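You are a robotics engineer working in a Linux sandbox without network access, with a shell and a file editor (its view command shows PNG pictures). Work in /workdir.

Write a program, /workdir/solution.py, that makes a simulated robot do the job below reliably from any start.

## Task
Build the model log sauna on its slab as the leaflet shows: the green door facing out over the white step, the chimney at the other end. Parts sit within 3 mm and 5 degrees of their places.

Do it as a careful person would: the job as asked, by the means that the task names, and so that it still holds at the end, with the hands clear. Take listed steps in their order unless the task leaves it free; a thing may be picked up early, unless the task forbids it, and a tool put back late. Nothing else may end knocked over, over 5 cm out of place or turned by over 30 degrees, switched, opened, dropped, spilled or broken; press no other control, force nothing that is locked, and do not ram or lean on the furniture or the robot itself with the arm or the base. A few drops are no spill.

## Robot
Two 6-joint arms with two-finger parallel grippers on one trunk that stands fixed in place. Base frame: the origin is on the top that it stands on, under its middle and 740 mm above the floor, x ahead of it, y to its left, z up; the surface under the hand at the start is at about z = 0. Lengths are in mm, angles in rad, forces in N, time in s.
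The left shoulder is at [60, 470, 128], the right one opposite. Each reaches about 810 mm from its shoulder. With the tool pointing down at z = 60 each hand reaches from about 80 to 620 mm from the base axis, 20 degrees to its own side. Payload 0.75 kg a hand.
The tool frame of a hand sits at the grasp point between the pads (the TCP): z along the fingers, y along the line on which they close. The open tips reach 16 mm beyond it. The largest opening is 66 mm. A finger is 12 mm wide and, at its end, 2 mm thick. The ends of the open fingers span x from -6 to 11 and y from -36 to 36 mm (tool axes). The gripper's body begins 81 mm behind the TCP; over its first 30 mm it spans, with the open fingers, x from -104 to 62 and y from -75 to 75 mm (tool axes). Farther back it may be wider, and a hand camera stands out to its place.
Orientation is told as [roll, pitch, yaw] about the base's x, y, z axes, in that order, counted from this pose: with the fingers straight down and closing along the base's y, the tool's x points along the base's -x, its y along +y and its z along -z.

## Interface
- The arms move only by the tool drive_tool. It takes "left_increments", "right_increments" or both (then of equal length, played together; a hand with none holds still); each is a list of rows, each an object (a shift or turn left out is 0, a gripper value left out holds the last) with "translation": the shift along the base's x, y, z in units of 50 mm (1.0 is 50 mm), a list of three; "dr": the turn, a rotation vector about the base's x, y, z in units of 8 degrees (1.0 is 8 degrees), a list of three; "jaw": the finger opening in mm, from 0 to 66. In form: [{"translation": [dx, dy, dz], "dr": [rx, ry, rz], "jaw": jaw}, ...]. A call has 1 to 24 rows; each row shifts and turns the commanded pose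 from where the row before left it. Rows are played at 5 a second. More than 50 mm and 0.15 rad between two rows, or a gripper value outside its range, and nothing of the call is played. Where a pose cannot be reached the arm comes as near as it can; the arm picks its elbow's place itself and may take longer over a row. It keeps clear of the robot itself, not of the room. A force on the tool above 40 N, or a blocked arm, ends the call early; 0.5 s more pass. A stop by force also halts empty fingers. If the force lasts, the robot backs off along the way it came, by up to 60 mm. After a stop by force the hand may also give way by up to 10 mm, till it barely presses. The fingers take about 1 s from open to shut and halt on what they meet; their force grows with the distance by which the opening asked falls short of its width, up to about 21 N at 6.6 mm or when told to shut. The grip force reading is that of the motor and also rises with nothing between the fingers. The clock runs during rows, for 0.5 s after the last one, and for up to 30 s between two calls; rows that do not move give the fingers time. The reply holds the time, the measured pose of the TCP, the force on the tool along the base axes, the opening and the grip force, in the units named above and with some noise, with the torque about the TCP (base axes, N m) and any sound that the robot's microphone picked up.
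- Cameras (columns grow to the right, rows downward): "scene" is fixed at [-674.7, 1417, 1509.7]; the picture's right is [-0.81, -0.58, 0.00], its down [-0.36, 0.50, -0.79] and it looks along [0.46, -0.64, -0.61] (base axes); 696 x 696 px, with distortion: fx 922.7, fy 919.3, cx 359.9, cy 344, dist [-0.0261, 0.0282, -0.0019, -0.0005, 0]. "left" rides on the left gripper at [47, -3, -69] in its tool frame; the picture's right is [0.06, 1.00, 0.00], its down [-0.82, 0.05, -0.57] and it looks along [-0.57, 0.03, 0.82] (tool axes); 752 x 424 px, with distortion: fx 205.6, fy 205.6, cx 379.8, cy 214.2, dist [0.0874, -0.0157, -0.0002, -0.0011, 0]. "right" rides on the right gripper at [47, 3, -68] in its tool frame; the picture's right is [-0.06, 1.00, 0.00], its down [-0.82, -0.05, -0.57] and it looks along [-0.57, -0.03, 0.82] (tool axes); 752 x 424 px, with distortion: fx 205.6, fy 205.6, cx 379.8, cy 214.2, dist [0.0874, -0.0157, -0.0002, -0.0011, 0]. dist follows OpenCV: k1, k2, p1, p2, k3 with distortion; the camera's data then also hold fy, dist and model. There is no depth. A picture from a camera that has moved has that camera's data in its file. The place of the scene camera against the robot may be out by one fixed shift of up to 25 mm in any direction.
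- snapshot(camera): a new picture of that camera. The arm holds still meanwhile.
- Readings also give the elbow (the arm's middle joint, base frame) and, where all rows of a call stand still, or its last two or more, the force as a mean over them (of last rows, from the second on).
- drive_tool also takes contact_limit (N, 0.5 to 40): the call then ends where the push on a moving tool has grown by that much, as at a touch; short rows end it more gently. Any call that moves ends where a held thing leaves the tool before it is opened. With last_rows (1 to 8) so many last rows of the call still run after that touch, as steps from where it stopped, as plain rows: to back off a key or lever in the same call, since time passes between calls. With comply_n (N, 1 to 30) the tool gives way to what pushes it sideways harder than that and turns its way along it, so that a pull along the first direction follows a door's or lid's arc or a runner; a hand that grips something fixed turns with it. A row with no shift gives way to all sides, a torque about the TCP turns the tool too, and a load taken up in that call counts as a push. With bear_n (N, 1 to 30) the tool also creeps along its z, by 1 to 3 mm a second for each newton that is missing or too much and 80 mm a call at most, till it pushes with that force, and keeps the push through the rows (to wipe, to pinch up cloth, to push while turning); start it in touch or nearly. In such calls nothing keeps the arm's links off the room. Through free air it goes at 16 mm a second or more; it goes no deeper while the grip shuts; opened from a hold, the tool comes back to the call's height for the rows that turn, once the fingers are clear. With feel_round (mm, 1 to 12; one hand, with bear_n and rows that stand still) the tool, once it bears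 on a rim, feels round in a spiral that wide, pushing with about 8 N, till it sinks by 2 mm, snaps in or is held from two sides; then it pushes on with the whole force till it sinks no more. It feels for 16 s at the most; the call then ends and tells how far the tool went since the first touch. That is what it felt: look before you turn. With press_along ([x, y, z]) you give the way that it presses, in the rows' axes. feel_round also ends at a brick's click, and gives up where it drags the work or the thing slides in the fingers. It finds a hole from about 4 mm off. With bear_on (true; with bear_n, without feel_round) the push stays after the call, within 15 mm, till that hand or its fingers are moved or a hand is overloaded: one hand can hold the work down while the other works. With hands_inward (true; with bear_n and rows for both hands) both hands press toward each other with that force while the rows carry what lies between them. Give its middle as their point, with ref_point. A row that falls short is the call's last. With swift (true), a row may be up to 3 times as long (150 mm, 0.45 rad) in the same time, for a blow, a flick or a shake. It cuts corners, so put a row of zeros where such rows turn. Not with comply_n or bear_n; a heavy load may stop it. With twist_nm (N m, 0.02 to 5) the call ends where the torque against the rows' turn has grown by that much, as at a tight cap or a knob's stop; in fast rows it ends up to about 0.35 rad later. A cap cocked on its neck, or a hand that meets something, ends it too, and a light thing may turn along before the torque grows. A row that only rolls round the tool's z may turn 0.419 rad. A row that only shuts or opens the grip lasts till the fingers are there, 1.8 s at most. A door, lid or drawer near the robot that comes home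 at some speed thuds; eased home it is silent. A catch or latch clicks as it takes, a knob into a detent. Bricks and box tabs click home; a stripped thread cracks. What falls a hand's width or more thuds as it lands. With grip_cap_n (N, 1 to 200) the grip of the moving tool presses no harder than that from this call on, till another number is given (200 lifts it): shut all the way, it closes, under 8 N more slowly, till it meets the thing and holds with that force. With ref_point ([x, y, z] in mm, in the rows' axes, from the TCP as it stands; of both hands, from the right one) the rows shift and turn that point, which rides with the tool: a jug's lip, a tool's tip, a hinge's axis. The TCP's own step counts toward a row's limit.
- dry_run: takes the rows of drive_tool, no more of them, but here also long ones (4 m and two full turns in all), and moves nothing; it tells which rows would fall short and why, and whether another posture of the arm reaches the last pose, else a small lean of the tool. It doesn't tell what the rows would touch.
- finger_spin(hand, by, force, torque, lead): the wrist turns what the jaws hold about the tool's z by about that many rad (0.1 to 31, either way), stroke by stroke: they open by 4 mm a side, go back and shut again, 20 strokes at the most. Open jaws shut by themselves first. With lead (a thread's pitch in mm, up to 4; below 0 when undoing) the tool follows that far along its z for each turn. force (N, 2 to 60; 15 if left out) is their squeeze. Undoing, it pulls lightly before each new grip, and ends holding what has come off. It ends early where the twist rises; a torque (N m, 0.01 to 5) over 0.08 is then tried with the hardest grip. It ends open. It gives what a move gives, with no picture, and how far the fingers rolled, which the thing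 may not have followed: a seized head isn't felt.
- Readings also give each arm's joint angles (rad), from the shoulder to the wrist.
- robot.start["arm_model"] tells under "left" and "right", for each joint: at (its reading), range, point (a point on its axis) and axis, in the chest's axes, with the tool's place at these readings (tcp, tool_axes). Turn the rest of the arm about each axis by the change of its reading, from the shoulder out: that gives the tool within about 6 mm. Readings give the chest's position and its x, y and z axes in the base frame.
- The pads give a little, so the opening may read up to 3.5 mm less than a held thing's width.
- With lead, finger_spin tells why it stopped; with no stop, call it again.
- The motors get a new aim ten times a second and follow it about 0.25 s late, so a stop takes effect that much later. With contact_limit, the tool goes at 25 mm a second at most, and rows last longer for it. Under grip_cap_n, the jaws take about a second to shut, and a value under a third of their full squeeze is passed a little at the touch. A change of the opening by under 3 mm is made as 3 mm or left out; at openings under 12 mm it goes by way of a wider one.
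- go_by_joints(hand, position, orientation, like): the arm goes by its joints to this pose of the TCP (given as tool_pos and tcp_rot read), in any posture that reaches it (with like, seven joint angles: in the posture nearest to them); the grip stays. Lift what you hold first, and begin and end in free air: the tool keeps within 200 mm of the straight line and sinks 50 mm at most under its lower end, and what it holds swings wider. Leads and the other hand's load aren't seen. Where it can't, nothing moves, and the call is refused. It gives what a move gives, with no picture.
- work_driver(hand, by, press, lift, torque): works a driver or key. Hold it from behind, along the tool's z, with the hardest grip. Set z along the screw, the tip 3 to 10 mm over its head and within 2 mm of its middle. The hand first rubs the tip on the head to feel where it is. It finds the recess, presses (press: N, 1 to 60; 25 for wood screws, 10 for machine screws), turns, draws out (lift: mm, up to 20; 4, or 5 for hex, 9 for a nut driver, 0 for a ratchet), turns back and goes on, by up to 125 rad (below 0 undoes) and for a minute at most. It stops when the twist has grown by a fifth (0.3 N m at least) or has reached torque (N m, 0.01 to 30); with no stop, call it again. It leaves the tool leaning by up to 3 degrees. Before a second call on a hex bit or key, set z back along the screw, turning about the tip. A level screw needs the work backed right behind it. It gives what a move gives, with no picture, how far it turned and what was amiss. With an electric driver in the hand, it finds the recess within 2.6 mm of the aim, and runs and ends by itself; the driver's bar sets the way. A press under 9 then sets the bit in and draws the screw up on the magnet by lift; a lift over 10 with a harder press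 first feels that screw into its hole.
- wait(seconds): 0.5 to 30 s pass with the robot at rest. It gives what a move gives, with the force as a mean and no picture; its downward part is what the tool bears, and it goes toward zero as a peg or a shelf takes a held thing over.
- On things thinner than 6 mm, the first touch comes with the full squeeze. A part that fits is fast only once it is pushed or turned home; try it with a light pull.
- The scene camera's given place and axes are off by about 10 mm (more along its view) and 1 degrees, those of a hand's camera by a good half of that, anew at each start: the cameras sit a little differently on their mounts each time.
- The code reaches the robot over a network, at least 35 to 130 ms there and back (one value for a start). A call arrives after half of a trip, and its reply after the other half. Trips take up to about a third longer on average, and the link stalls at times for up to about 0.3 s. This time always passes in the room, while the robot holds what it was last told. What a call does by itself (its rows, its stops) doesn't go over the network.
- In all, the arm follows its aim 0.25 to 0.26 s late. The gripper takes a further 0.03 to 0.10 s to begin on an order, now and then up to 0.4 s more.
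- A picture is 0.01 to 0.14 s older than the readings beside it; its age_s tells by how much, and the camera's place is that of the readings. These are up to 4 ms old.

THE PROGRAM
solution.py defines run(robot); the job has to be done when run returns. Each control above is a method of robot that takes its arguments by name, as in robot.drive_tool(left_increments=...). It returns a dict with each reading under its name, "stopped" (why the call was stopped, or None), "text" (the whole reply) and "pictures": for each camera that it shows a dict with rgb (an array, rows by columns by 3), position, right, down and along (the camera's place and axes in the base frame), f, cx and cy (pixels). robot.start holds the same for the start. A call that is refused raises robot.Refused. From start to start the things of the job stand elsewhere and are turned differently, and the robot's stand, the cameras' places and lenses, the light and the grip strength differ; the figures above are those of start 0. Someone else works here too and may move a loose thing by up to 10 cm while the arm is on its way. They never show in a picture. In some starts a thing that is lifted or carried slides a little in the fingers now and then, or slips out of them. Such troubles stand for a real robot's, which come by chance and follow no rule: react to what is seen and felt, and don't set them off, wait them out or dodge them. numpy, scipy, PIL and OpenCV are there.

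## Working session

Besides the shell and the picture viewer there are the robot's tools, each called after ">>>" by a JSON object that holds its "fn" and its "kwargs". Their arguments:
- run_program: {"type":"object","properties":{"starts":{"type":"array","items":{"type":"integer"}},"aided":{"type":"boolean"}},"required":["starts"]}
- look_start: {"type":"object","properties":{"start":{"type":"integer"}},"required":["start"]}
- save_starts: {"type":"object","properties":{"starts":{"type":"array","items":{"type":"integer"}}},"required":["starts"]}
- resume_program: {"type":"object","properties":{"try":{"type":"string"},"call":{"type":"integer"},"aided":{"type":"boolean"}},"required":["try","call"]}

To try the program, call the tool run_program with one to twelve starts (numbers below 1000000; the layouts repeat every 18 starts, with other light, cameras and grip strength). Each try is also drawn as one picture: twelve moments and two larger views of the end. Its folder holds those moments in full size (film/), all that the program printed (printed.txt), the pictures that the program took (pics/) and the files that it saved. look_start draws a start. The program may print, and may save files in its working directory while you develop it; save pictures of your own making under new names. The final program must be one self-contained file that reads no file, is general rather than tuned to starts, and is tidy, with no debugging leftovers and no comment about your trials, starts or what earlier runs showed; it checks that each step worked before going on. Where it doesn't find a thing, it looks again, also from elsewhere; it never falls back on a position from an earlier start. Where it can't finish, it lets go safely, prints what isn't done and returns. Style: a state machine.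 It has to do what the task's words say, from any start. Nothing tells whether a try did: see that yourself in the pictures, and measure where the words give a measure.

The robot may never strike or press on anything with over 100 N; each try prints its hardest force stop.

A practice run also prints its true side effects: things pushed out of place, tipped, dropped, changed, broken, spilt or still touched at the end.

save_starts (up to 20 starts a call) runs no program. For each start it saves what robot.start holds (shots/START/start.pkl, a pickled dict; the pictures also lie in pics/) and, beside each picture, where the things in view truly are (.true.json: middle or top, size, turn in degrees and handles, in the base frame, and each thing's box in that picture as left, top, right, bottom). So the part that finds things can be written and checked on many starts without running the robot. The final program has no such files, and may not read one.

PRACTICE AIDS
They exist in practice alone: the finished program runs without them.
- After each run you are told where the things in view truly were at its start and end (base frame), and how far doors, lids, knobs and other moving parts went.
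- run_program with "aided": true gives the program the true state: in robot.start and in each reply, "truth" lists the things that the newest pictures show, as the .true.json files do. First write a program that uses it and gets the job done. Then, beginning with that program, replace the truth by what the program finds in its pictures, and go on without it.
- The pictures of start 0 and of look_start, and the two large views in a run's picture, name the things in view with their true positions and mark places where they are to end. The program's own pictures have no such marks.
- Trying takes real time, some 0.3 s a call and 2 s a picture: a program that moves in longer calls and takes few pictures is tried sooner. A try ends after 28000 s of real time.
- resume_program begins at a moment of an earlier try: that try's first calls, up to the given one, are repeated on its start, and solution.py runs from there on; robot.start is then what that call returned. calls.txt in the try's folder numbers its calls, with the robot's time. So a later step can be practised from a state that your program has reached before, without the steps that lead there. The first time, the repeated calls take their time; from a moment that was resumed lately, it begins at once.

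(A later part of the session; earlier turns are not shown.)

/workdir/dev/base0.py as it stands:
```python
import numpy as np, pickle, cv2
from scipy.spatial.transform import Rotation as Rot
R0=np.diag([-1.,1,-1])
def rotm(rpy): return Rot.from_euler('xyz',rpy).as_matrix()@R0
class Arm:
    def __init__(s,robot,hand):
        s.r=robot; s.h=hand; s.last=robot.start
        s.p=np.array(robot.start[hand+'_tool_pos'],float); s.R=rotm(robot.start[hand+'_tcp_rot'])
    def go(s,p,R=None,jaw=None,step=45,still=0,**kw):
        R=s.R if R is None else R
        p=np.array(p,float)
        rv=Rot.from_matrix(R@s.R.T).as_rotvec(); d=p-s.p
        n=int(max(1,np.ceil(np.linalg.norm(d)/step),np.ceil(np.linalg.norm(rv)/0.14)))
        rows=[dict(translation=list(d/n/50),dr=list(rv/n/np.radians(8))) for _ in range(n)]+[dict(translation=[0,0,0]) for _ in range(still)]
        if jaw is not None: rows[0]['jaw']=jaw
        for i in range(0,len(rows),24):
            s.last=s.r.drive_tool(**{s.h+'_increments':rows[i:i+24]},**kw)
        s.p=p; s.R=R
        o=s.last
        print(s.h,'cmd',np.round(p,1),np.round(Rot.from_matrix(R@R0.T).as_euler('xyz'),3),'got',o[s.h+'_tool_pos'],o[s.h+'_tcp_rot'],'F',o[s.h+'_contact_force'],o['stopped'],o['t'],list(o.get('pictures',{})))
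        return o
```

View /workdir/v/a.png

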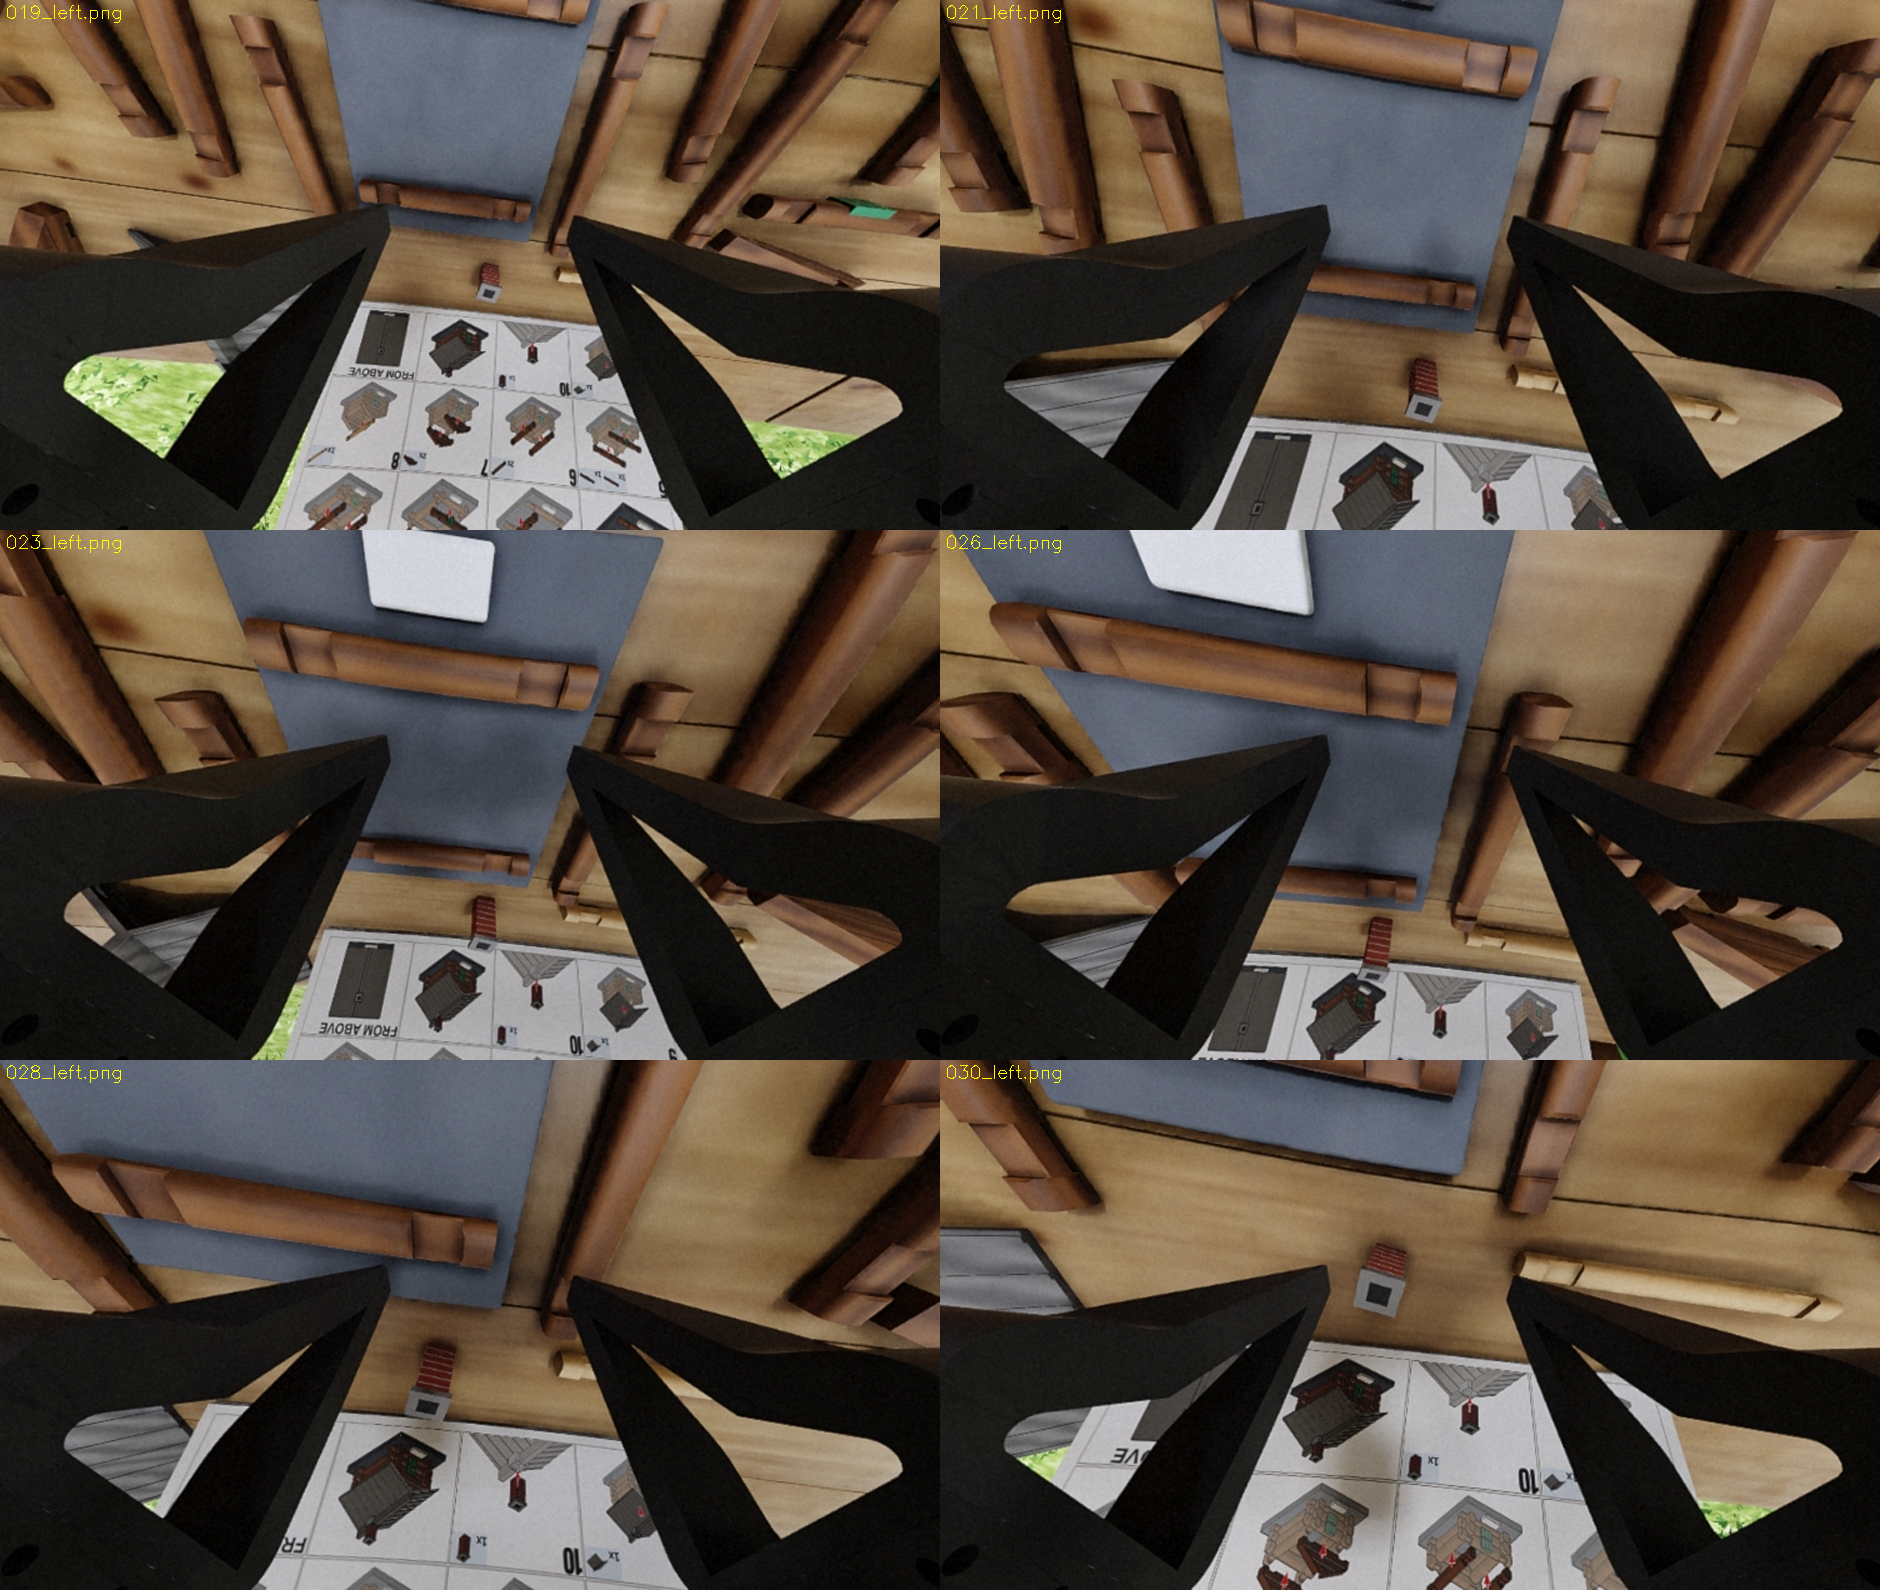

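View /workdir/v/b.png

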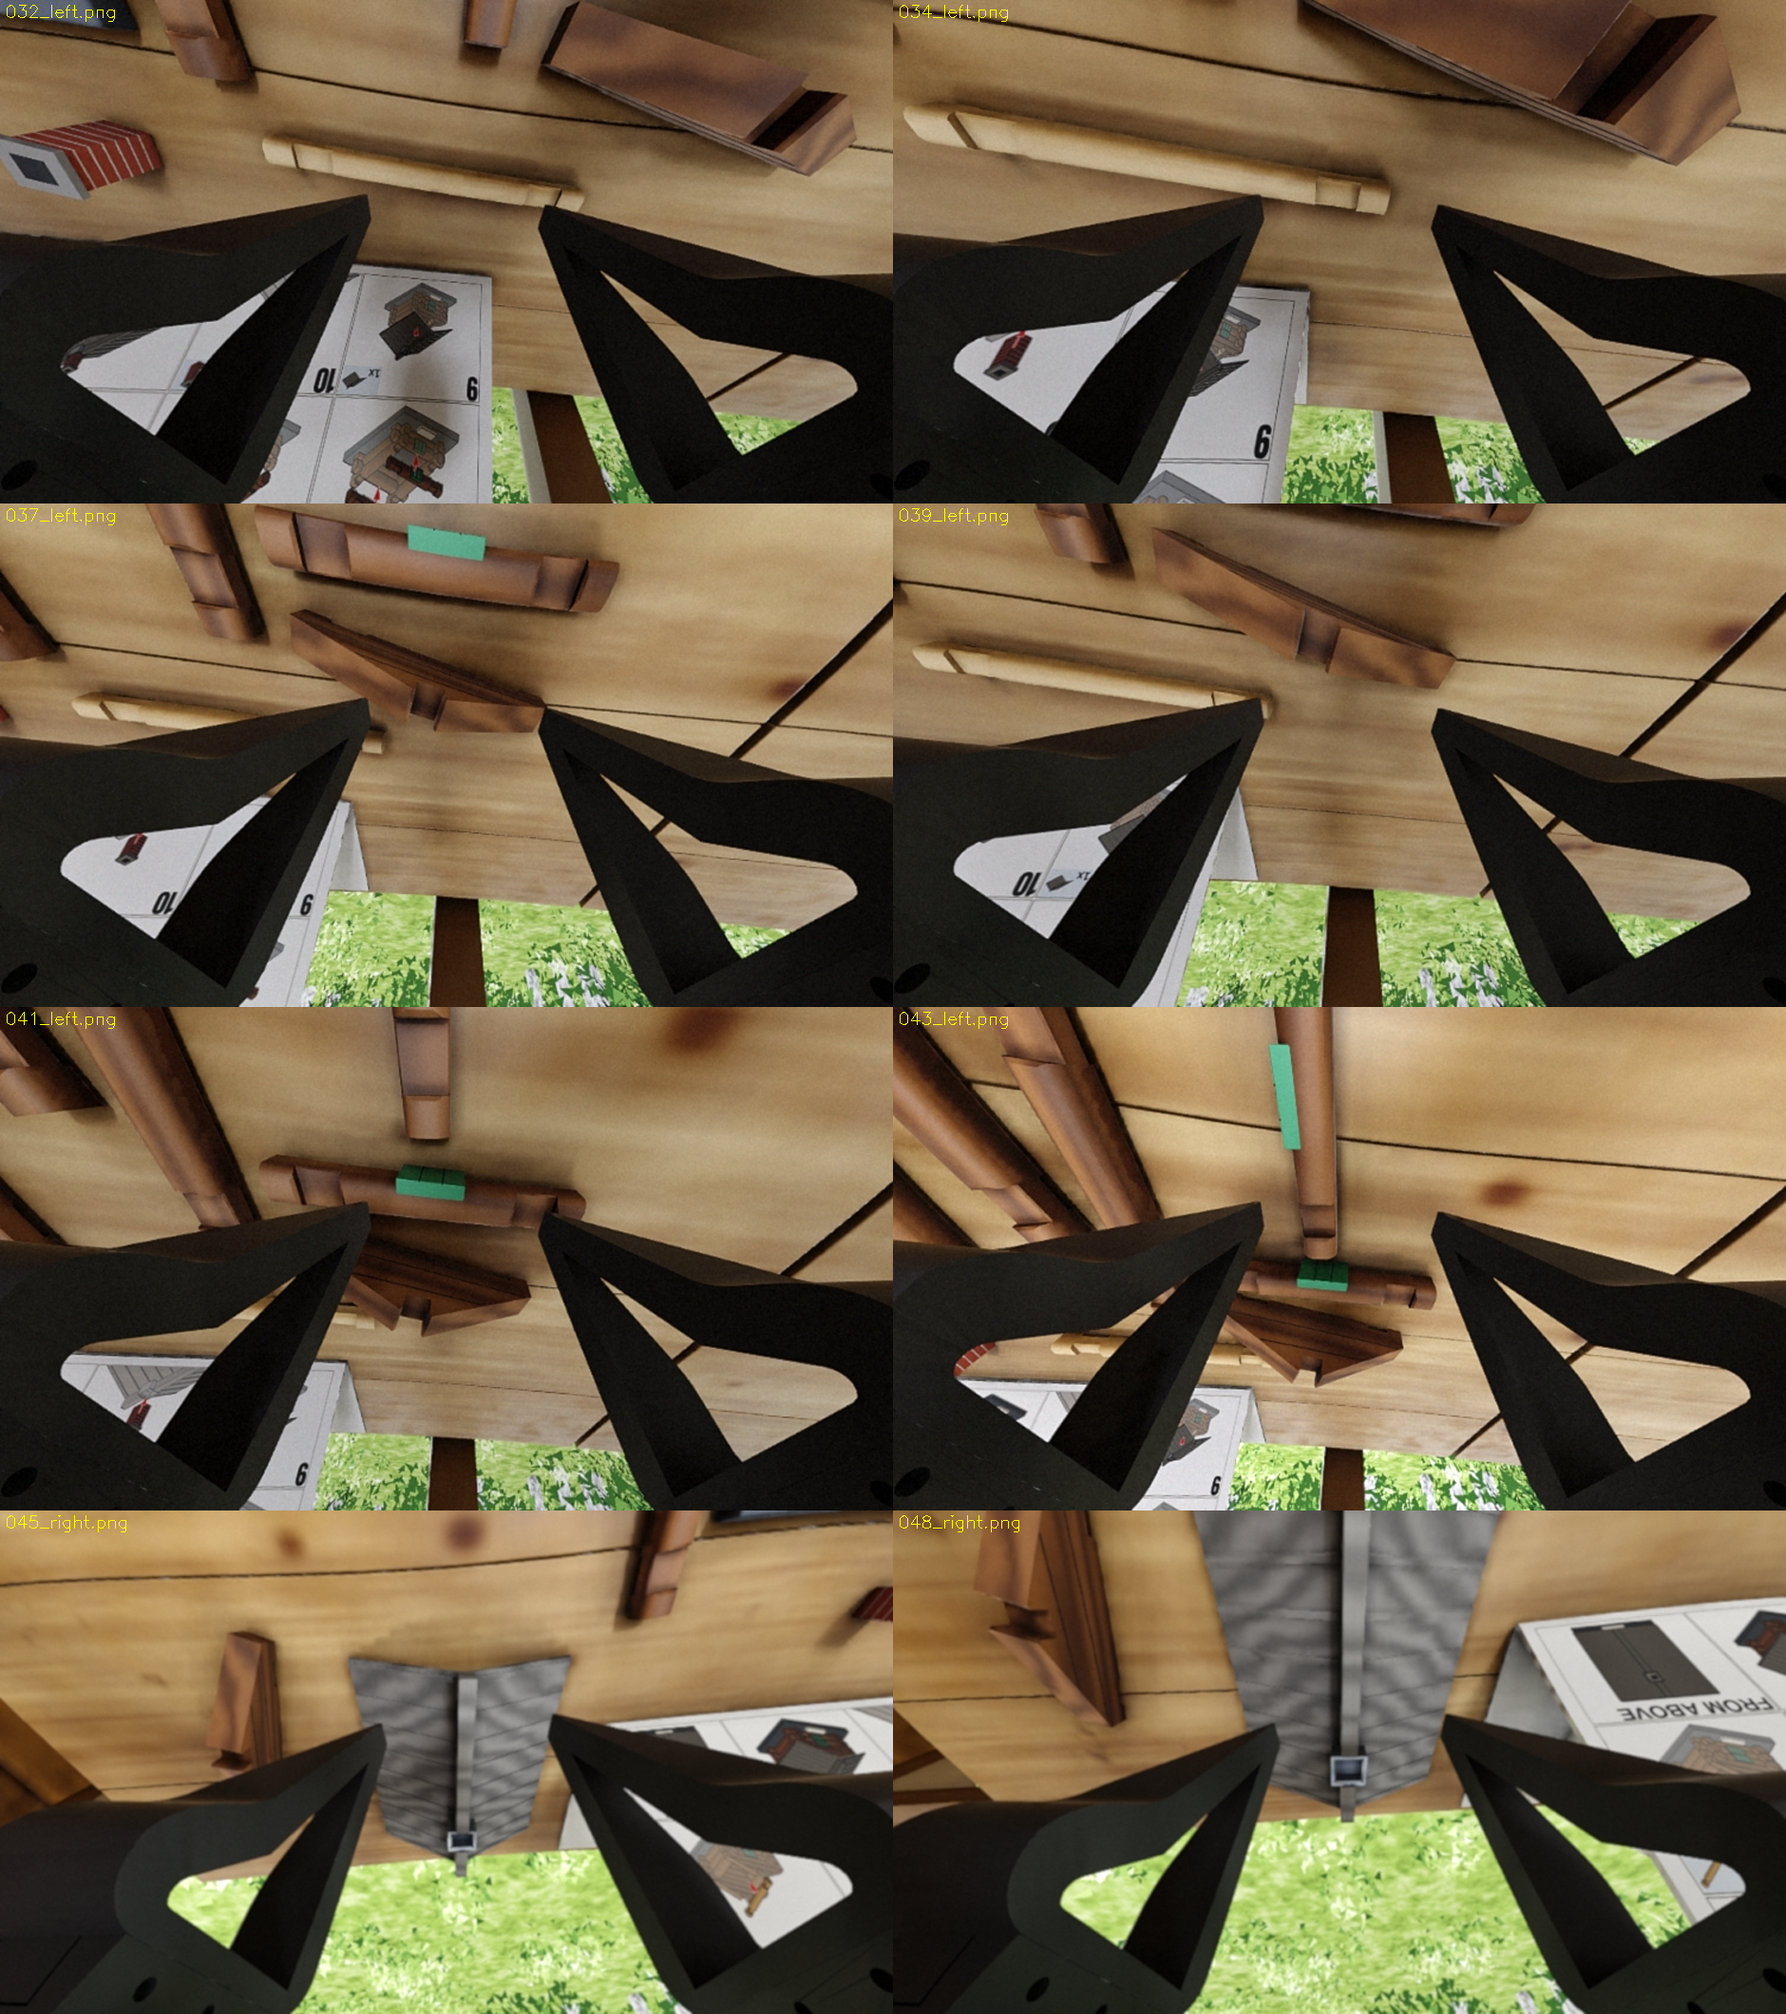

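```bash
cd /workdir; cat > dev/ex2.py <<'EOF'
def run(robot):
    L=Arm(robot,'left'); R=Arm(robot,'right')
    R.go([270,-300,272],rotm([0,0,0]))
    p=np.array([310.,50,120])
    L.go(p,rotm([0,0,0]))
    for i in range(3):
        o=robot.wait(seconds=1); print('wait',o['left_tool_pos'],o['left_tcp_rot'],o['left_contact_force'])
    L.go(p,still=4)
    for ax in range(3):
        for s in [2]*5+[-2]*8+[2]*3:
            p=p.copy(); p[ax]+=s; L.go(p)
    y=0
    for s in [0.01]*4+[-0.01]*6:
        y+=s; L.go(p,rotm([0,0,y]))
    print(robot.dry_run(left_increments=[dict(translation=[0,-3,0])]))
    print(robot.dry_run(left_increments=[dict(translation=[0,-1,0])]*4))
    for j in (40,30,20,10,0,30,66):
        o=L.go(p,jaw=j); print(o['left_gripper_width'],o['left_finger_force'])
EOF
cat dev/base0.py dev/ex2.py > solution.py
```

```text
(no output)
```

>>> {"fn": "run_program", "kwargs": {"starts": [0]}}

```text
start 0: the program ran to its end; ended at 61 s after 73 calls; force stops 0; side effects: none; picture: runs/003_start0/film.png
truly, at the start (base frame, mm): slate slab middle [308.0, 8.0, 15.0], turned -90.0 degrees; long log middle [339.0, 133.0, 12.0], turned 1.0 degrees; long log middle [375.0, -120.0, 12.0], turned 6.0 degrees; door log middle [249.0, 363.0, 12.0], turned 6.0 degrees; short log middle [235.0, -362.0, 12.0], turned 37.0 degrees; long log middle [249.0, 196.0, 12.0], turned 12.0 degrees; long log middle [300.0, -189.0, 12.0], turned -8.0 degrees; door log middle [359.0, 375.0, 12.0], turned -90.0 degrees; short log middle [364.0, -402.0, 12.0], turned -81.0 degrees; long log middle [310.0, 261.0, 12.0], turned 0.0 degrees; long log middle [275.0, -250.0, 12.0], turned 5.0 degrees; gable middle [416.0, 371.0, 28.0], turned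 -103.0 degrees; gable middle [539.0, -430.0, 28.0], turned 158.0 degrees; ridge beam middle [470.0, 241.0, 9.0], turned -92.0 degrees; model roof middle [592.0, -254.0, 34.0], turned -93.0 degrees; model chimney middle [478.0, 63.0, 23.0], turned 79.0 degrees
truly, at the end (base frame, mm): slate slab middle [308.0, 8.0, 15.0], turned -90.0 degrees; long log middle [339.0, 133.0, 12.0], turned 1.0 degrees; long log middle [375.0, -120.0, 12.0], turned 6.0 degrees; door log middle [249.0, 363.0, 12.0], turned 6.0 degrees; short log middle [235.0, -362.0, 12.0], turned 37.0 degrees; long log middle [249.0, 196.0, 12.0], turned 12.0 degrees; long log middle [300.0, -189.0, 12.0], turned -8.0 degrees; door log middle [359.0, 375.0, 12.0], turned -90.0 degrees; short log middle [364.0, -402.0, 12.0], turned -81.0 degrees; long log middle [310.0, 261.0, 12.0], turned 0.0 degrees; long log middle [275.0, -250.0, 12.0], turned 5.0 degrees; gable middle [416.0, 371.0, 28.0], turned -103.0 degrees; gable middle [539.0, -430.0, 28.0], turned 158.0 degrees; ridge beam middle [470.0, 241.0, 9.0], turned -92.0 degrees; model roof middle [592.0, -254.0, 34.0], turned -93.0 degrees; model chimney middle [478.0, 63.0, 23.0], turned 79.0 degrees
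[0.   0.   0.03] got [308.9, 53.0, 114.0] [0.014, 0.0, 0.033] F [-0.9, 2.1, -0.9] None 49.9 []
left cmd [310.  50. 120.] [0.   0.   0.02] got [308.5, 52.8, 114.1] [0.012, 0.002, 0.028] F [-1.4, 1.1, -1.8] None 50.6 []
left cmd [310.  50. 120.] [0.   0.   0.01] got [307.8, 52.5, 114.0] [0.01, 0.005, 0.014] F [-0.6, -0.2, -0.8] None 51.4 []
left cmd [310.  50. 120.] [ 0.  0. -0.] got [308.0, 52.5, 114.1] [0.01, 0.004, 0.011] F [-0.6, 0.5, -1.1] None 52.2 []
left cmd [310.  50. 120.] [ 0.    0.   -0.01] got [308.5, 52.5, 114.3] [0.012, 0.002, -0.004] F [-0.4, 0.4, -1.3] None 52.9 []
left cmd [310.  50. 120.] [ 0.    0.   -0.02] got [308.7, 52.6, 114.4] [0.012, 0.002, -0.016] F [0.2, 0.3, -1.3] None 53.7 []
{'stopped': None, 'text': 'left hand would fall short: row 1 (row 1: the arm is stretched; short by 50.0 mm and 0.0 rad; no clear posture reaches the last pose from here; it does with the tool turned by [-0.524, 0.017, 0.0] rad about the base axes)', 'left hand would fall short': 'row 1 (row 1: the arm is stretched; short by 50.0 mm and 0.0 rad; no clear posture reaches the last pose from here; it does with the tool turned by [-0.524, 0.017, 0.0] rad about the base axes)', 'pictures': {}}
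{'stopped': None, 'text': 'left hand would fall short: row 3, 4 (row 3: the arm is stretched; short by 50.0 mm and 0.0 rad; no clear posture reaches the last pose from here)', 'left hand would fall short': 'row 3, 4 (row 3: the arm is stretched; short by 50.0 mm and 0.0 rad; no clear posture reaches the last pose from here)', 'pictures': {}}
left cmd [310.  50. 120.] [ 0.    0.   -0.02] got [308.3, 52.2, 114.6] [0.011, 0.003, -0.021] F [-0.4, 0.6, -1.3] None 55.2 []
40.0 0.0
left cmd [310.  50. 120.] [ 0.    0.   -0.02] got [308.6, 52.3, 114.7] [0.011, 0.001, -0.021] F [0.5, -1.0, -1.6] None 56.2 []
30.1 0.1
left cmd [310.  50. 120.] [ 0.    0.   -0.02] got [308.4, 52.1, 114.8] [0.009, 0.003, -0.021] F [-0.2, 0.6, -0.7] None 57.1 []
20.0 0.0
left cmd [310.  50. 120.] [ 0.    0.   -0.02] got [308.7, 52.2, 115.0] [0.011, 0.001, -0.021] F [0.0, 0.7, -0.3] None 58.1 []
9.9 0.0
left cmd [310.  50. 120.] [ 0.    0.   -0.02] got [308.1, 51.8, 115.1] [0.005, 0.004, -0.021] F [2.4, -3.6, 0.7] None 59.1 []
0.0 16.4
left cmd [310.  50. 120.] [ 0.    0.   -0.02] got [308.3, 51.8, 115.2] [0.005, 0.002, -0.021] F [1.5, -3.0, -0.3] None 60.2 []
30.1 0.0
left cmd [310.  50. 120.] [ 0.    0.   -0.02] got [307.9, 52.4, 115.2] [0.011, 0.005, -0.021] F [-1.3, 2.2, -1.3] None 61.4 []
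65.9 0.0
```

```bash
cd /workdir; cut -c1-400 $(ls -d runs/* | tail -1)/printed.txt | sed 's/left cmd//; s/None//; s/  */ /g'
```

```text
right cmd [ 270. -300. 272.] [0. 0. 0.] got [270.4, -298.2, 274.5] [0.005, 0.005, 0.002] F [2.9, 1.6, 2.6] 1.6 []
 [310. 50. 120.] [0. 0. 0.] got [307.8, 55.1, 120.0] [0.005, 0.005, -0.002] F [-3.2, 5.1, -1.8] 2.8 []
wait [308.3, 54.2, 119.9] [0.004, 0.003, -0.002] [-3.3, 5.6, -0.4]
wait [308.4, 54.0, 120.0] [0.004, 0.003, -0.002] [-2.9, 4.3, -1.5]
wait [308.5, 53.8, 120.1] [0.002, 0.002, -0.002] [-2.1, 4.0, -1.6]
 [310. 50. 120.] [0. 0. 0.] got [308.6, 53.6, 120.1] [0.002, 0.002, -0.002] F [-2.3, 2.6, -0.1] 9.0 []
 [312. 50. 120.] [0. 0. 0.] got [309.1, 52.8, 119.8] [0.002, 0.002, -0.002] F [-3.4, 4.9, -1.5] 9.8 []
 [314. 50. 120.] [0. 0. 0.] got [310.4, 52.5, 119.4] [0.002, 0.002, 0.0] F [-3.1, 5.7, -0.7] 10.7 []
 [316. 50. 120.] [0. 0. 0.] got [311.7, 53.0, 119.8] [0.0, 0.002, 0.002] F [-3.3, 4.3, -1.0] 11.5 []
 [318. 50. 120.] [0. 0. 0.] got [314.5, 52.4, 119.2] [0.0, 0.002, 0.003] F [-3.8, 4.6, -2.2] 12.3 []
 [320. 50. 120.] [0. 0. 0.] got [315.9, 51.6, 118.7] [0.0, 0.002, 0.002] F [-3.1, 4.5, -1.9] 13.0 []
 [318. 50. 120.] [0. 0. 0.] got [316.0, 51.6, 118.7] [0.0, 0.002, 0.002] F [-2.1, 4.3, -1.2] 13.8 []
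 [316. 50. 120.] [0. 0. 0.] got [316.0, 51.7, 118.7] [0.0, 0.002, 0.002] F [-0.6, 1.2, -0.5] 14.6 []
 [314. 50. 120.] [0. 0. 0.] got [316.0, 51.7, 118.6] [0.0, 0.002, 0.002] F [0.6, -0.6, 1.1] 15.3 []
 [312. 50. 120.] [0. 0. 0.] got [313.7, 51.6, 116.7] [0.004, 0.002, 0.002] F [2.6, -4.1, 1.3] 16.1 []
 [310. 50. 120.] [0. 0. 0.] got [312.2, 52.1, 114.6] [0.007, 0.005, 0.002] F [3.6, -4.7, 0.3] 16.9 []
 [308. 50. 120.] [0. 0. 0.] got [309.7, 51.5, 113.7] [0.009, 0.005, 0.002] F [4.0, -5.5, -0.3] 17.6 []
 [306. 50. 120.] [0. 0. 0.] got [307.1, 51.6, 112.1] [0.012, 0.007, 0.002] F [4.2, -6.4, 0.6] 18.4 []
 [304. 50. 120.] [0. 0. 0.] got [304.9, 50.8, 111.7] [0.011, 0.007, 0.002] F [4.5, -4.9, 0.7] 19.1 []
 [306. 50. 120.] [0. 0. 0.] got [304.7, 51.0, 112.1] [0.011, 0.007, 0.002] F [0.7, -1.9, -0.5] 19.9 []
 [308. 50. 120.] [0. 0. 0.] got [304.4, 51.5, 112.4] [0.014, 0.009, 0.002] F [-0.9, -0.1, -1.5] 20.7 []
 [310. 50. 120.] [0. 0. 0.] got [306.6, 52.0, 113.0] [0.012, 0.007, 0.002] F [-1.5, 2.6, -1.6] 21.4 []
 [310. 52. 120.] [0. 0. 0.] got [306.8, 52.0, 113.2] [0.011, 0.007, 0.002] F [0.6, -1.9, -0.9] 22.2 []
 [310. 54. 120.] [0. 0. 0.] got [307.9, 53.1, 111.7] [0.011, 0.007, 0.002] F [3.8, -6.6, 0.4] 23.0 []
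 [310. 56. 120.] [0. 0. 0.] got [308.3, 55.9, 111.6] [0.011, 0.007, 0.002] F [3.5, -6.6, -0.2] 23.7 []
 [310. 58. 120.] [0. 0. 0.] got [308.1, 56.6, 111.3] [0.011, 0.007, 0.002] F [3.4, -6.5, 0.8] 24.5 []
 [310. 60. 120.] [0. 0. 0.] got [308.6, 59.5, 112.3] [0.011, 0.007, 0.002] F [3.5, -5.9, 0.4] 25.3 []
 [310. 58. 120.] [0. 0. 0.] got [308.6, 59.6, 112.4] [0.011, 0.007, 0.002] F [0.9, -3.0, -0.1] 26.0 []
 [310. 56. 120.] [0. 0. 0.] got [308.6, 59.3, 113.6] [0.011, 0.007, 0.002] F [-1.9, 3.4, -2.5] 26.8 []
 [310. 54. 120.] [0. 0. 0.] got [309.4, 58.2, 115.8] [0.007, 0.005, 0.002] F [-2.9, 4.0, -1.6] 27.6 []
 [310. 52. 120.] [0. 0. 0.] got [309.5, 57.0, 118.5] [0.004, 0.002, 0.002] F [-2.3, 5.9, -2.1] 28.3 []
 [310. 50. 120.] [0. 0. 0.] got [310.2, 54.7, 119.2] [0.002, 0.0, 0.002] F [-2.7, 5.1, -0.9] 29.1 []
 [310. 48. 120.] [0. 0. 0.] got [309.4, 53.4, 119.7] [0.002, 0.002, 0.002] F [-2.2, 5.7, -0.8] 29.8 []
 [310. 46. 120.] [0. 0. 0.] got [309.7, 51.6, 119.6] [0.002, 0.002, 0.002] F [-2.6, 5.4, -0.9] 30.6 []
 [310. 44. 120.] [0. 0. 0.] got [309.2, 49.0, 119.0] [0.002, 0.0, 0.002] F [-2.5, 5.2, -0.3] 31.5 []
 [310. 46. 120.] [0. 0. 0.] got [309.5, 48.5, 119.5] [0.0, 0.0, 0.002] F [0.0, 1.5, 0.1] 32.2 []
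 [310. 48. 120.] [0. 0. 0.] got [309.3, 48.5, 118.4] [0.0, 0.0, 0.002] F [1.9, -3.1, 0.9] 33.0 []
 [310. 50. 120.] [0. 0. 0.] got [308.9, 50.3, 115.8] [0.005, 0.003, 0.002] F [2.1, -4.3, 0.8] 33.8 []
 [310. 50. 122.] [0. 0. 0.] got [308.7, 50.8, 115.8] [0.007, 0.003, 0.002] F [2.7, -4.5, -0.5] 34.5 []
 [310. 50. 124.] [0. 0. 0.] got [307.8, 51.7, 115.6] [0.012, 0.007, 0.002] F [1.5, -0.7, 0.1] 35.3 []
 [310. 50. 126.] [0. 0. 0.] got [307.3, 52.4, 116.2] [0.016, 0.01, 0.002] F [-0.7, 1.5, -3.0] 36.1 []
 [310. 50. 128.] [0. 0. 0.] got [307.4, 52.2, 118.1] [0.018, 0.01, 0.002] F [-1.6, 0.8, -2.6] 36.8 []
 [310. 50. 130.] [0. 0. 0.] got [307.6, 52.0, 120.1] [0.018, 0.01, 0.002] F [-1.8, 0.7, -2.7] 37.6 []
 [310. 50. 128.] [0. 0. 0.] got [307.8, 51.7, 120.3] [0.016, 0.009, 0.002] F [1.5, -1.8, -0.8] 38.4 []
 [310. 50. 126.] [0. 0. 0.] got [308.5, 50.8, 120.2] [0.011, 0.005, 0.002] F [0.9, -2.6, -0.1] 39.1 []
 [310. 50. 124.] [0. 0. 0.] got [308.8, 50.2, 119.6] [0.007, 0.003, 0.002] F [2.7, -5.6, 1.3] 39.9 []
 [310. 50. 122.] [0. 0. 0.] got [309.0, 50.1, 118.7] [0.005, 0.002, 0.002] F [2.9, -5.0, 2.2] 40.6 []
 [310. 50. 120.] [0. 0. 0.] got [309.1, 50.2, 117.7] [0.003, 0.002, 0.002] F [2.5, -4.2, 1.0] 41.4 []
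 [310. 50. 118.] [0. 0. 0.] got [308.6, 51.0, 114.8] [0.005, 0.002, 0.002] F [1.7, -4.7, 0.7] 42.2 []
 [310. 50. 116.] [0. 0. 0.] got [308.9, 50.7, 113.6] [0.002, 0.002, 0.002] F [2.2, -4.0, 0.9] 43.0 []
 [310. 50. 114.] [0. 0. 0.] got [309.2, 50.1, 113.0] [-0.002, 0.0, 0.002] F [1.2, -3.3, 1.0] 43.7 []
 [310. 50. 116.] [0. 0. 0.] got [309.0, 50.4, 112.9] [0.0, 0.0, 0.002] F [0.2, 1.0, -0.5] 44.5 []
 [310. 50. 118.] [0. 0. 0.] got [308.4, 51.5, 113.2] [0.005, 0.004, 0.002] F [-0.2, 1.2, 0.0] 45.2 []
 [310. 50. 120.] [0. 0. 0.] got [307.8, 52.2, 113.1] [0.008, 0.005, 0.002] F [0.0, -0.4, -1.3] 46.0 []
 [310. 50. 120.] [0. 0. 0.01] got [308.0, 52.4, 113.3] [0.011, 0.005, 0.007] F [-0.8, 1.6, -1.3] 46.8 []
 [310. 50. 120.] [0. 0. 0.02] got [308.2, 52.6, 113.4] [0.012, 0.004, 0.012] F [-1.5, 1.5, -1.7] 47.6 []
 [310. 50. 120.] [0. 0. 0.03] got [308.7, 52.8, 113.7] [0.012, 0.002, 0.026] F [-0.5, 1.1, -1.7] 48.3 []
 [310. 50. 120.] [0. 0. 0.04] got [308.8, 53.1, 113.8] [0.014, 0.0, 0.033] F [-0.8, 2.2, -1.8] 49.1 []
 [310. 50. 120.] [0. 0. 0.03] got [308.9, 53.0, 114.0] [0.014, 0.0, 0.033] F [-0.9, 2.1, -0.9] 49.9 []
 [310. 50. 120.] [0. 0. 0.02] got [308.5, 52.8, 114.1] [0.012, 0.002, 0.028] F [-1.4, 1.1, -1.8] 50.6 []
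 [310. 50. 120.] [0. 0. 0.01] got [307.8, 52.5, 114.0] [0.01, 0.005, 0.014] F [-0.6, -0.2, -0.8] 51.4 []
 [310. 50. 120.] [ 0. 0. -0.] got [308.0, 52.5, 114.1] [0.01, 0.004, 0.011] F [-0.6, 0.5, -1.1] 52.2 []
 [310. 50. 120.] [ 0. 0. -0.01] got [308.5, 52.5, 114.3] [0.012, 0.002, -0.004] F [-0.4, 0.4, -1.3] 52.9 []
 [310. 50. 120.] [ 0. 0. -0.02] got [308.7, 52.6, 114.4] [0.012, 0.002, -0.016] F [0.2, 0.3, -1.3] 53.7 []
{'stopped': , 'text': 'left hand would fall short: row 1 (row 1: the arm is stretched; short by 50.0 mm and 0.0 rad; no clear posture reaches the last pose from here; it does with the tool turned by [-0.524, 0.017, 0.0] rad about the base axes)', 'left hand would fall short': 'row 1 (row 1: the arm is stretched; short by 50.0 mm and 0.0 rad; no clear posture reaches the last pose from here; it
{'stopped': , 'text': 'left hand would fall short: row 3, 4 (row 3: the arm is stretched; short by 50.0 mm and 0.0 rad; no clear posture reaches the last pose from here)', 'left hand would fall short': 'row 3, 4 (row 3: the arm is stretched; short by 50.0 mm and 0.0 rad; no clear posture reaches the last pose from here)', 'pictures': {}}
 [310. 50. 120.] [ 0. 0. -0.02] got [308.3, 52.2, 114.6] [0.011, 0.003, -0.021] F [-0.4, 0.6, -1.3] 55.2 []
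40.0 0.0
 [310. 50. 120.] [ 0. 0. -0.02] got [308.6, 52.3, 114.7] [0.011, 0.001, -0.021] F [0.5, -1.0, -1.6] 56.2 []
30.1 0.1
 [310. 50. 120.] [ 0. 0. -0.02] got [308.4, 52.1, 114.8] [0.009, 0.003, -0.021] F [-0.2, 0.6, -0.7] 57.1 []
20.0 0.0
 [310. 50. 120.] [ 0. 0. -0.02] got [308.7, 52.2, 115.0] [0.011, 0.001, -0.021] F [0.0, 0.7, -0.3] 58.1 []
9.9 0.0
 [310. 50. 120.] [ 0. 0. -0.02] got [308.1, 51.8, 115.1] [0.005, 0.004, -0.021] F [2.4, -3.6, 0.7] 59.1 []
0.0 16.4
 [310. 50. 120.] [ 0. 0. -0.02] got [308.3, 51.8, 115.2] [0.005, 0.002, -0.021] F [1.5, -3.0, -0.3] 60.2 []
30.1 0.0
 [310. 50. 120.] [ 0. 0. -0.02] got [307.9, 52.4, 115.2] [0.011, 0.005, -0.021] F [-1.3, 2.2, -1.3] 61.4 []
65.9 0.0
```

```bash
cd /workdir; cat > dev/t1.py <<'EOF'
import pickle,numpy as np
from scipy.spatial.transform import Rotation as Rot
np.set_printoptions(precision=3,suppress=True,linewidth=200)
S=[pickle.load(open(f'shots/{s}/start.pkl','rb')) for s in range(18)]
def fk(m,q):
    R=np.eye(3); t=np.zeros(3)
    for j in range(7):
        a=np.array(m['axis'][j]); 
        if not a.any(): continue
        p=np.array(m['point'][j]); Rj=Rot.from_rotvec(a/np.linalg.norm(a)*(q[j]-m['at'][j])).as_matrix()
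        t=t+R@(p-Rj@p); R=R@Rj
    return R,t
for h in ('left','right'):
  for s in (0,1,2,3):
    m=S[s]['arm_model'][h]
    R,t=fk(m,np.zeros(7))
    print(h,s,'tcp0',R@np.array(m['tcp'])+t,(R@np.array(m['tool_axes']).T).ravel())
for s in range(18):
    d=S[s]
    out=[]
    for h in ('left','right'):
        Rt=np.array(d['arm_model'][h]['tool_axes']).T; p=np.array(d[h+'_tool_pos']); c=d['pictures'][h]
        out.append(np.r_[Rt.T@(c['position']-p),Rt.T@c['along'],(Rt.T@c['right'])[0],c['f'],c['cx'],c['cy'],c['dist'][:2]])
    print(s,out[0],d['left_tool_pos'],d['right_tool_pos'],d['chest position'],d['arm_model']['left']['point'][1])
    if s<3: print('  ',out[1], c['rgb'].shape)
m=S[0]['arm_model']['left']
P=np.array(m['point']); print(np.linalg.norm(P[3]-P[1]),np.linalg.norm(P[5]-P[3]),np.linalg.norm(np.array(m['tcp'])-P[5]))
for h in ('left','right'):
  m=S[0]['arm_model'][h]
  for j in (0,1,3,4,5,6):
    q=np.array(m['at']).copy(); q[:j]=0
    R,t=fk(m,q); print(h,j,R@np.array(m['point'][j])+t,R@np.array(m['axis'][j]))
EOF
python3 dev/t1.py
```

```text
left 0 tcp0 [119.451 470.045 799.752] [ 1.     0.001 -0.001 -0.001  1.     0.     0.001 -0.     1.   ]
left 1 tcp0 [119.557 469.937 799.803] [ 1.     0.001 -0.001 -0.001  1.     0.     0.001  0.     1.   ]
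left 2 tcp0 [119.448 470.006 799.842] [ 1.     0.001 -0.001 -0.001  1.     0.     0.001 -0.     1.   ]
left 3 tcp0 [119.385 470.015 799.747] [ 1.     0.001 -0.001 -0.001  1.    -0.     0.001  0.     1.   ]
right 0 tcp0 [ 119.434 -469.997  799.72 ] [ 1.    -0.001 -0.001  0.001  1.     0.     0.001 -0.     1.   ]
right 1 tcp0 [ 119.471 -470.076  799.882] [ 1.    -0.001 -0.001  0.001  1.    -0.     0.001  0.     1.   ]
right 2 tcp0 [ 119.532 -469.933  799.712] [ 1.    -0.001 -0.001  0.001  1.    -0.     0.001  0.     1.   ]
right 3 tcp0 [ 119.438 -470.045  799.745] [ 1.    -0.001 -0.001  0.001  1.     0.     0.001 -0.     1.   ]
0 [ 46.653  -3.251 -68.612  -0.575   0.035   0.818   0.061 205.6   379.8   214.2     0.087  -0.016] [324.1, 138.8, 213.3] [268.2, -107.5, 272.4] [0.1, -0.0, 128.2] [60.0, 470.0, 0.0]
   [ 47.045   2.835 -68.636  -0.575  -0.034   0.818  -0.059 205.6   379.8   214.2     0.087  -0.016] (424, 752, 3)
1 [ 46.993  -2.026 -68.459  -0.574   0.034   0.818   0.061 205.6   379.8   214.2     0.087  -0.016] [330.5, 124.2, 253.9] [317.3, -155.6, 274.8] [0.1, -0.1, 128.0] [60.0, 470.0, 0.0]
   [ 46.903   2.603 -68.616  -0.574  -0.035   0.818  -0.059 205.6   379.8   214.2     0.087  -0.016] (424, 752, 3)
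2 [ 46.51   -2.397 -68.633  -0.573   0.033   0.819   0.059 205.6   379.8   214.2     0.087  -0.016] [311.7, 168.2, 255.9] [337.4, -98.9, 242.6] [-0.1, 0.1, 127.9] [60.0, 470.0, 0.0]
   [ 46.59    2.61  -68.166  -0.573  -0.036   0.819  -0.06  205.6   379.8   214.2     0.087  -0.016] (424, 752, 3)
3 [ 46.058  -2.909 -68.714  -0.573   0.034   0.819   0.06  205.6   379.8   214.2     0.087  -0.016] [326.2, 134.7, 211.9] [323.5, -138.7, 212.3] [-0.2, -0.2, 128.1] [60.0, 470.0, 0.0]
4 [ 44.753  -2.941 -66.921  -0.573   0.034   0.819   0.06  205.6   379.8   214.2     0.087  -0.016] [304.7, 180.1, 273.7] [339.3, -93.2, 210.9] [-0.0, 0.1, 127.9] [60.0, 470.0, 0.0]
5 [ 47.78   -2.345 -68.627  -0.574   0.035   0.818   0.06  205.6   379.8   214.2     0.087  -0.016] [321.0, 146.7, 213.1] [267.8, -105.4, 212.9] [-0.1, 0.1, 128.1] [60.0, 470.0, 0.0]
6 [ 47.19   -3.55  -68.411  -0.574   0.036   0.818   0.06  205.6   379.8   214.2     0.087  -0.016] [367.4, 197.7, 213.9] [322.7, -141.5, 237.0] [0.1, -0.0, 128.0] [60.0, 470.0, 0.0]
7 [ 47.277  -3.192 -68.582  -0.574   0.035   0.818   0.059 205.6   379.8   214.2     0.087  -0.016] [329.6, 124.7, 211.8] [335.5, -104.4, 211.7] [0.1, 0.0, 127.8] [60.0, 470.0, 0.0]
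8 [ 47.406  -3.076 -68.87   -0.575   0.034   0.817   0.059 205.6   379.8   214.2     0.087  -0.016] [322.4, 143.6, 235.1] [336.4, -102.3, 211.6] [0.1, -0.1, 127.9] [60.0, 470.0, 0.0]
9 [ 46.576  -3.129 -68.498  -0.574   0.034   0.818   0.059 205.6   379.8   214.2     0.087  -0.016] [323.4, 143.3, 257.3] [323.4, -138.4, 212.3] [-0.1, -0.1, 128.0] [60.0, 470.0, 0.0]
10 [ 47.166  -3.567 -68.597  -0.574   0.035   0.818   0.061 205.6   379.8   214.2     0.087  -0.016] [311.9, 166.6, 279.1] [277.1, -75.9, 253.3] [-0.0, 0.2, 128.0] [60.0, 470.0, 0.0]
11 [ 46.374  -2.806 -68.395  -0.576   0.035   0.817   0.059 205.6   379.8   214.2     0.087  -0.016] [320.7, 148.4, 250.0] [323.2, -139.3, 212.9] [0.0, 0.1, 128.0] [60.0, 470.0, 0.0]
12 [ 47.268  -3.538 -69.     -0.573   0.032   0.819   0.06  205.6   379.8   214.2     0.087  -0.016] [337.5, 100.9, 211.5] [358.3, -213.1, 212.9] [0.1, 0.0, 128.0] [60.0, 470.0, 0.0]
13 [ 47.3    -3.78  -68.387  -0.574   0.034   0.818   0.059 205.6   379.8   214.2     0.087  -0.016] [344.2, 76.9, 211.0] [317.9, -154.0, 212.7] [0.0, 0.0, 127.9] [60.0, 470.0, 0.0]
14 [ 47.098  -1.738 -68.846  -0.575   0.035   0.818   0.06  205.6   379.8   214.2     0.087  -0.016] [311.7, 166.1, 256.8] [279.7, -65.3, 259.0] [0.1, -0.1, 128.1] [60.0, 470.0, 0.0]
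15 [ 46.428  -2.604 -68.625  -0.573   0.034   0.819   0.06  205.6   379.8   214.2     0.087  -0.016] [307.3, 176.0, 264.0] [334.2, -110.7, 249.8] [-0.0, 0.2, 128.3] [60.0, 470.0, 0.0]
16 [ 46.651  -3.438 -68.623  -0.574   0.037   0.818   0.062 205.6   379.8   214.2     0.087  -0.016] [337.2, 102.8, 211.5] [319.2, -151.8, 270.9] [0.1, -0.1, 128.0] [60.0, 470.0, 0.0]
17 [ 46.431  -2.988 -68.829  -0.574   0.034   0.818   0.061 205.6   379.8   214.2     0.087  -0.016] [324.0, 139.9, 213.5] [330.2, -123.5, 213.0] [0.1, 0.1, 127.9] [60.0, 470.0, 0.0]
305.8452876864379 300.0050999566507 199.74999374217762
left 0 [ 60. 470. -48.] [ 0.  0. -1.]
left 1 [ 60. 470.   0.] [-0.  1.  0.]
left 3 [119.526 469.949 299.997] [-0.  1. -0.]
left 4 [119.445 469.992 500.068] [ 0.  0. -1.]
left 5 [119.452 469.967 600.002] [-0.  1. -0.]
left 6 [119.453 470.036 704.828] [-0. -0. -1.]
right 0 [  60. -470.  -48.] [0. 0. 1.]
right 1 [  60. -470.    0.] [0. 1. 0.]
right 3 [ 119.561 -470.011  300.002] [0. 1. 0.]
right 4 [ 119.502 -470.007  499.958] [-0.  0.  1.]
right 5 [ 119.483 -469.98   599.977] [-0.  1. -0.]
right 6 [ 119.465 -470.022  704.8  ] [-0.  0.  1.]
```

```bash
cd /workdir; cat > dev/base1.py <<'EOF'
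import numpy as np, pickle, cv2
from scipy.spatial.transform import Rotation as Rot
np.set_printoptions(precision=3,suppress=True,linewidth=200)
R0=np.diag([-1.,1,-1])
LOG=open('log.txt','w'); SNAPS=[]
def say(*a): print(*a,file=LOG,flush=True)
def rotm(rpy): return Rot.from_euler('xyz',rpy).as_matrix()@R0
def axes(z,x):
    z=np.array(z,float); z/=np.linalg.norm(z); x=np.array(x,float); x=x-z*(x@z); x/=np.linalg.norm(x)
    return np.c_[x,np.cross(z,x),z]
class Arm:
    last=None
    def __init__(s,robot,hand):
        s.r=robot; s.h=hand; Arm.last=robot.start
        s.p=np.array(robot.start[hand+'_tool_pos'],float); s.R=rotm(robot.start[hand+'_tcp_rot'])
    def go(s,p=None,R=None,jaw=None,step=45,still=0,**kw):
        R=s.R if R is None else R
        p=np.array(s.p if p is None else p,float)
        rv=Rot.from_matrix(R@s.R.T).as_rotvec(); d=p-s.p
        n=int(max(1,np.ceil(np.linalg.norm(d)/step),np.ceil(np.linalg.norm(rv)/0.14)))
        rows=[dict(translation=list(d/n/50),dr=list(rv/n/np.radians(8))) for _ in range(n)]+[dict(translation=[0,0,0]) for _ in range(still)]
        if jaw is not None: rows[0]['jaw']=jaw
        for i in range(0,len(rows),24):
            o=Arm.last=s.r.drive_tool(**{s.h+'_increments':rows[i:i+24]},**kw)
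        s.p=p; s.R=R
        say(s.h,'cmd',np.round(p,1),np.round(Rot.from_matrix(R@R0.T).as_euler('xyz'),3),'got',o[s.h+'_tool_pos'],o[s.h+'_tcp_rot'],'F',o[s.h+'_contact_force'],o[s.h+'_gripper_width'],o['stopped'],o['t'])
        extra=[k for k in o if not k.startswith(('left_','right_','chest')) and k not in('text','t','stopped','truth','pictures') and 'allow' not in k]
        if extra: say('   ',{k:o[k] for k in extra})
        if o['stopped'] or np.linalg.norm(np.array(o[s.h+'_tool_pos'])-p)>20:
            s.p=np.array(o[s.h+'_tool_pos'],float); s.R=rotm(o[s.h+'_tcp_rot'])
        return o
    def snap(s,tag=''):
        w=s.r.wait(seconds=0.5)
        o=s.r.snapshot(camera=s.h); SNAPS.append(dict(tag=tag,hand=s.h,pic=o['pictures'][s.h],read={k:v for k,v in w.items() if k not in('pictures','text')},cmd=(s.p,s.R)))
def dump(): pickle.dump(SNAPS,open('snaps.pkl','wb'))
def thing(robot,name,near):
    T=[t for t in robot.start['truth'] if t['name']==name] if isinstance(robot.start['truth'],list) else None
    return min(T,key=lambda t:np.linalg.norm(np.array(t['centre'][:2])-near))
EOF
cat > dev/ex3.py <<'EOF'
def show(H,V,sgn,tag,dist=60):
    # H holds, V views; sgn=+1 when the viewer is the left hand
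    c=np.array([300,-sgn*30,230.])
    H.go([c[0],c[1]-sgn*100,c[2]]); H.go(c,rotm([0,0,0]))
    RV=axes([0,-sgn,0],[0,0,1])
    V.go(c+[0,sgn*200,-50],RV)
    for dx in (0,60,-60):
        V.go(c+[dx,sgn*dist,-60]); V.snap(tag+' side')
    V.go(c+[0,sgn*(dist+110),-60])
    H.go(c,rotm([0,0,np.pi/2])); V.go(c+[0,sgn*(dist+70),-60]); V.snap(tag+' end'); 
    V.go(c+[35,sgn*(dist+70),-60]); V.snap(tag+' end')
    V.go(c+[0,sgn*(dist+130),-50]); H.go(c,rotm([0,0,0]))
    H.go(c,axes([0,sgn,0],[-1,0,0]))
    for dx in (0,60,-60):
        V.go(c+[dx,sgn*(dist+10),-20]); V.snap(tag+' under')
    V.go(c+[0,sgn*250,-20]); V.go([300,sgn*300,230],rotm([0,0,0])); H.go(c,rotm([0,0,0]))
def pick(H,xy,yaw,z,jaw=60):
    H.go([*xy,150],rotm([0,0,np.radians(yaw)]),jaw=jaw); H.snap('hover')
    H.go([*xy,z+40]); H.snap('hover')
    H.go([*xy,z+15]); H.go([*xy,z],step=5); H.snap('at')
    H.go(jaw=0,still=5); H.snap('grip')
    H.go([*xy,z+30],step=10); H.go([*xy,180]); H.snap('held')
def put(H,xy,yaw,z):
    H.go([*xy,180],rotm([0,0,np.radians(yaw)])); H.go([*xy,z+20]); H.go([*xy,z+2],step=5); H.go(jaw=50,still=4); H.go([*xy,180])
def run(robot):
    say(str(robot.start['truth'])[:300])
    L=Arm(robot,'left'); R=Arm(robot,'right')
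    try:
        L.go([300,300,230],rotm([0,0,0]))
        pick(R,(364,-402),-81+180,22); show(R,L,1,'short'); put(R,(364,-402),99,22)
        pick(R,(539,-430),-22,42); show(R,L,1,'gable'); put(R,(539,-430),-22,42)
        R.go([300,-300,230],rotm([0,0,0]))
        pick(L,(470,241),-92,21); show(L,R,-1,'beam'); put(L,(470,241),-92,21)
        pick(L,(478,63),-11,35); show(L,R,-1,'chimney',45); put(L,(478,63),-11,35)
    finally: dump()
EOF
cat dev/base1.py dev/ex3.py > solution.py
```

```text
(no output)
```

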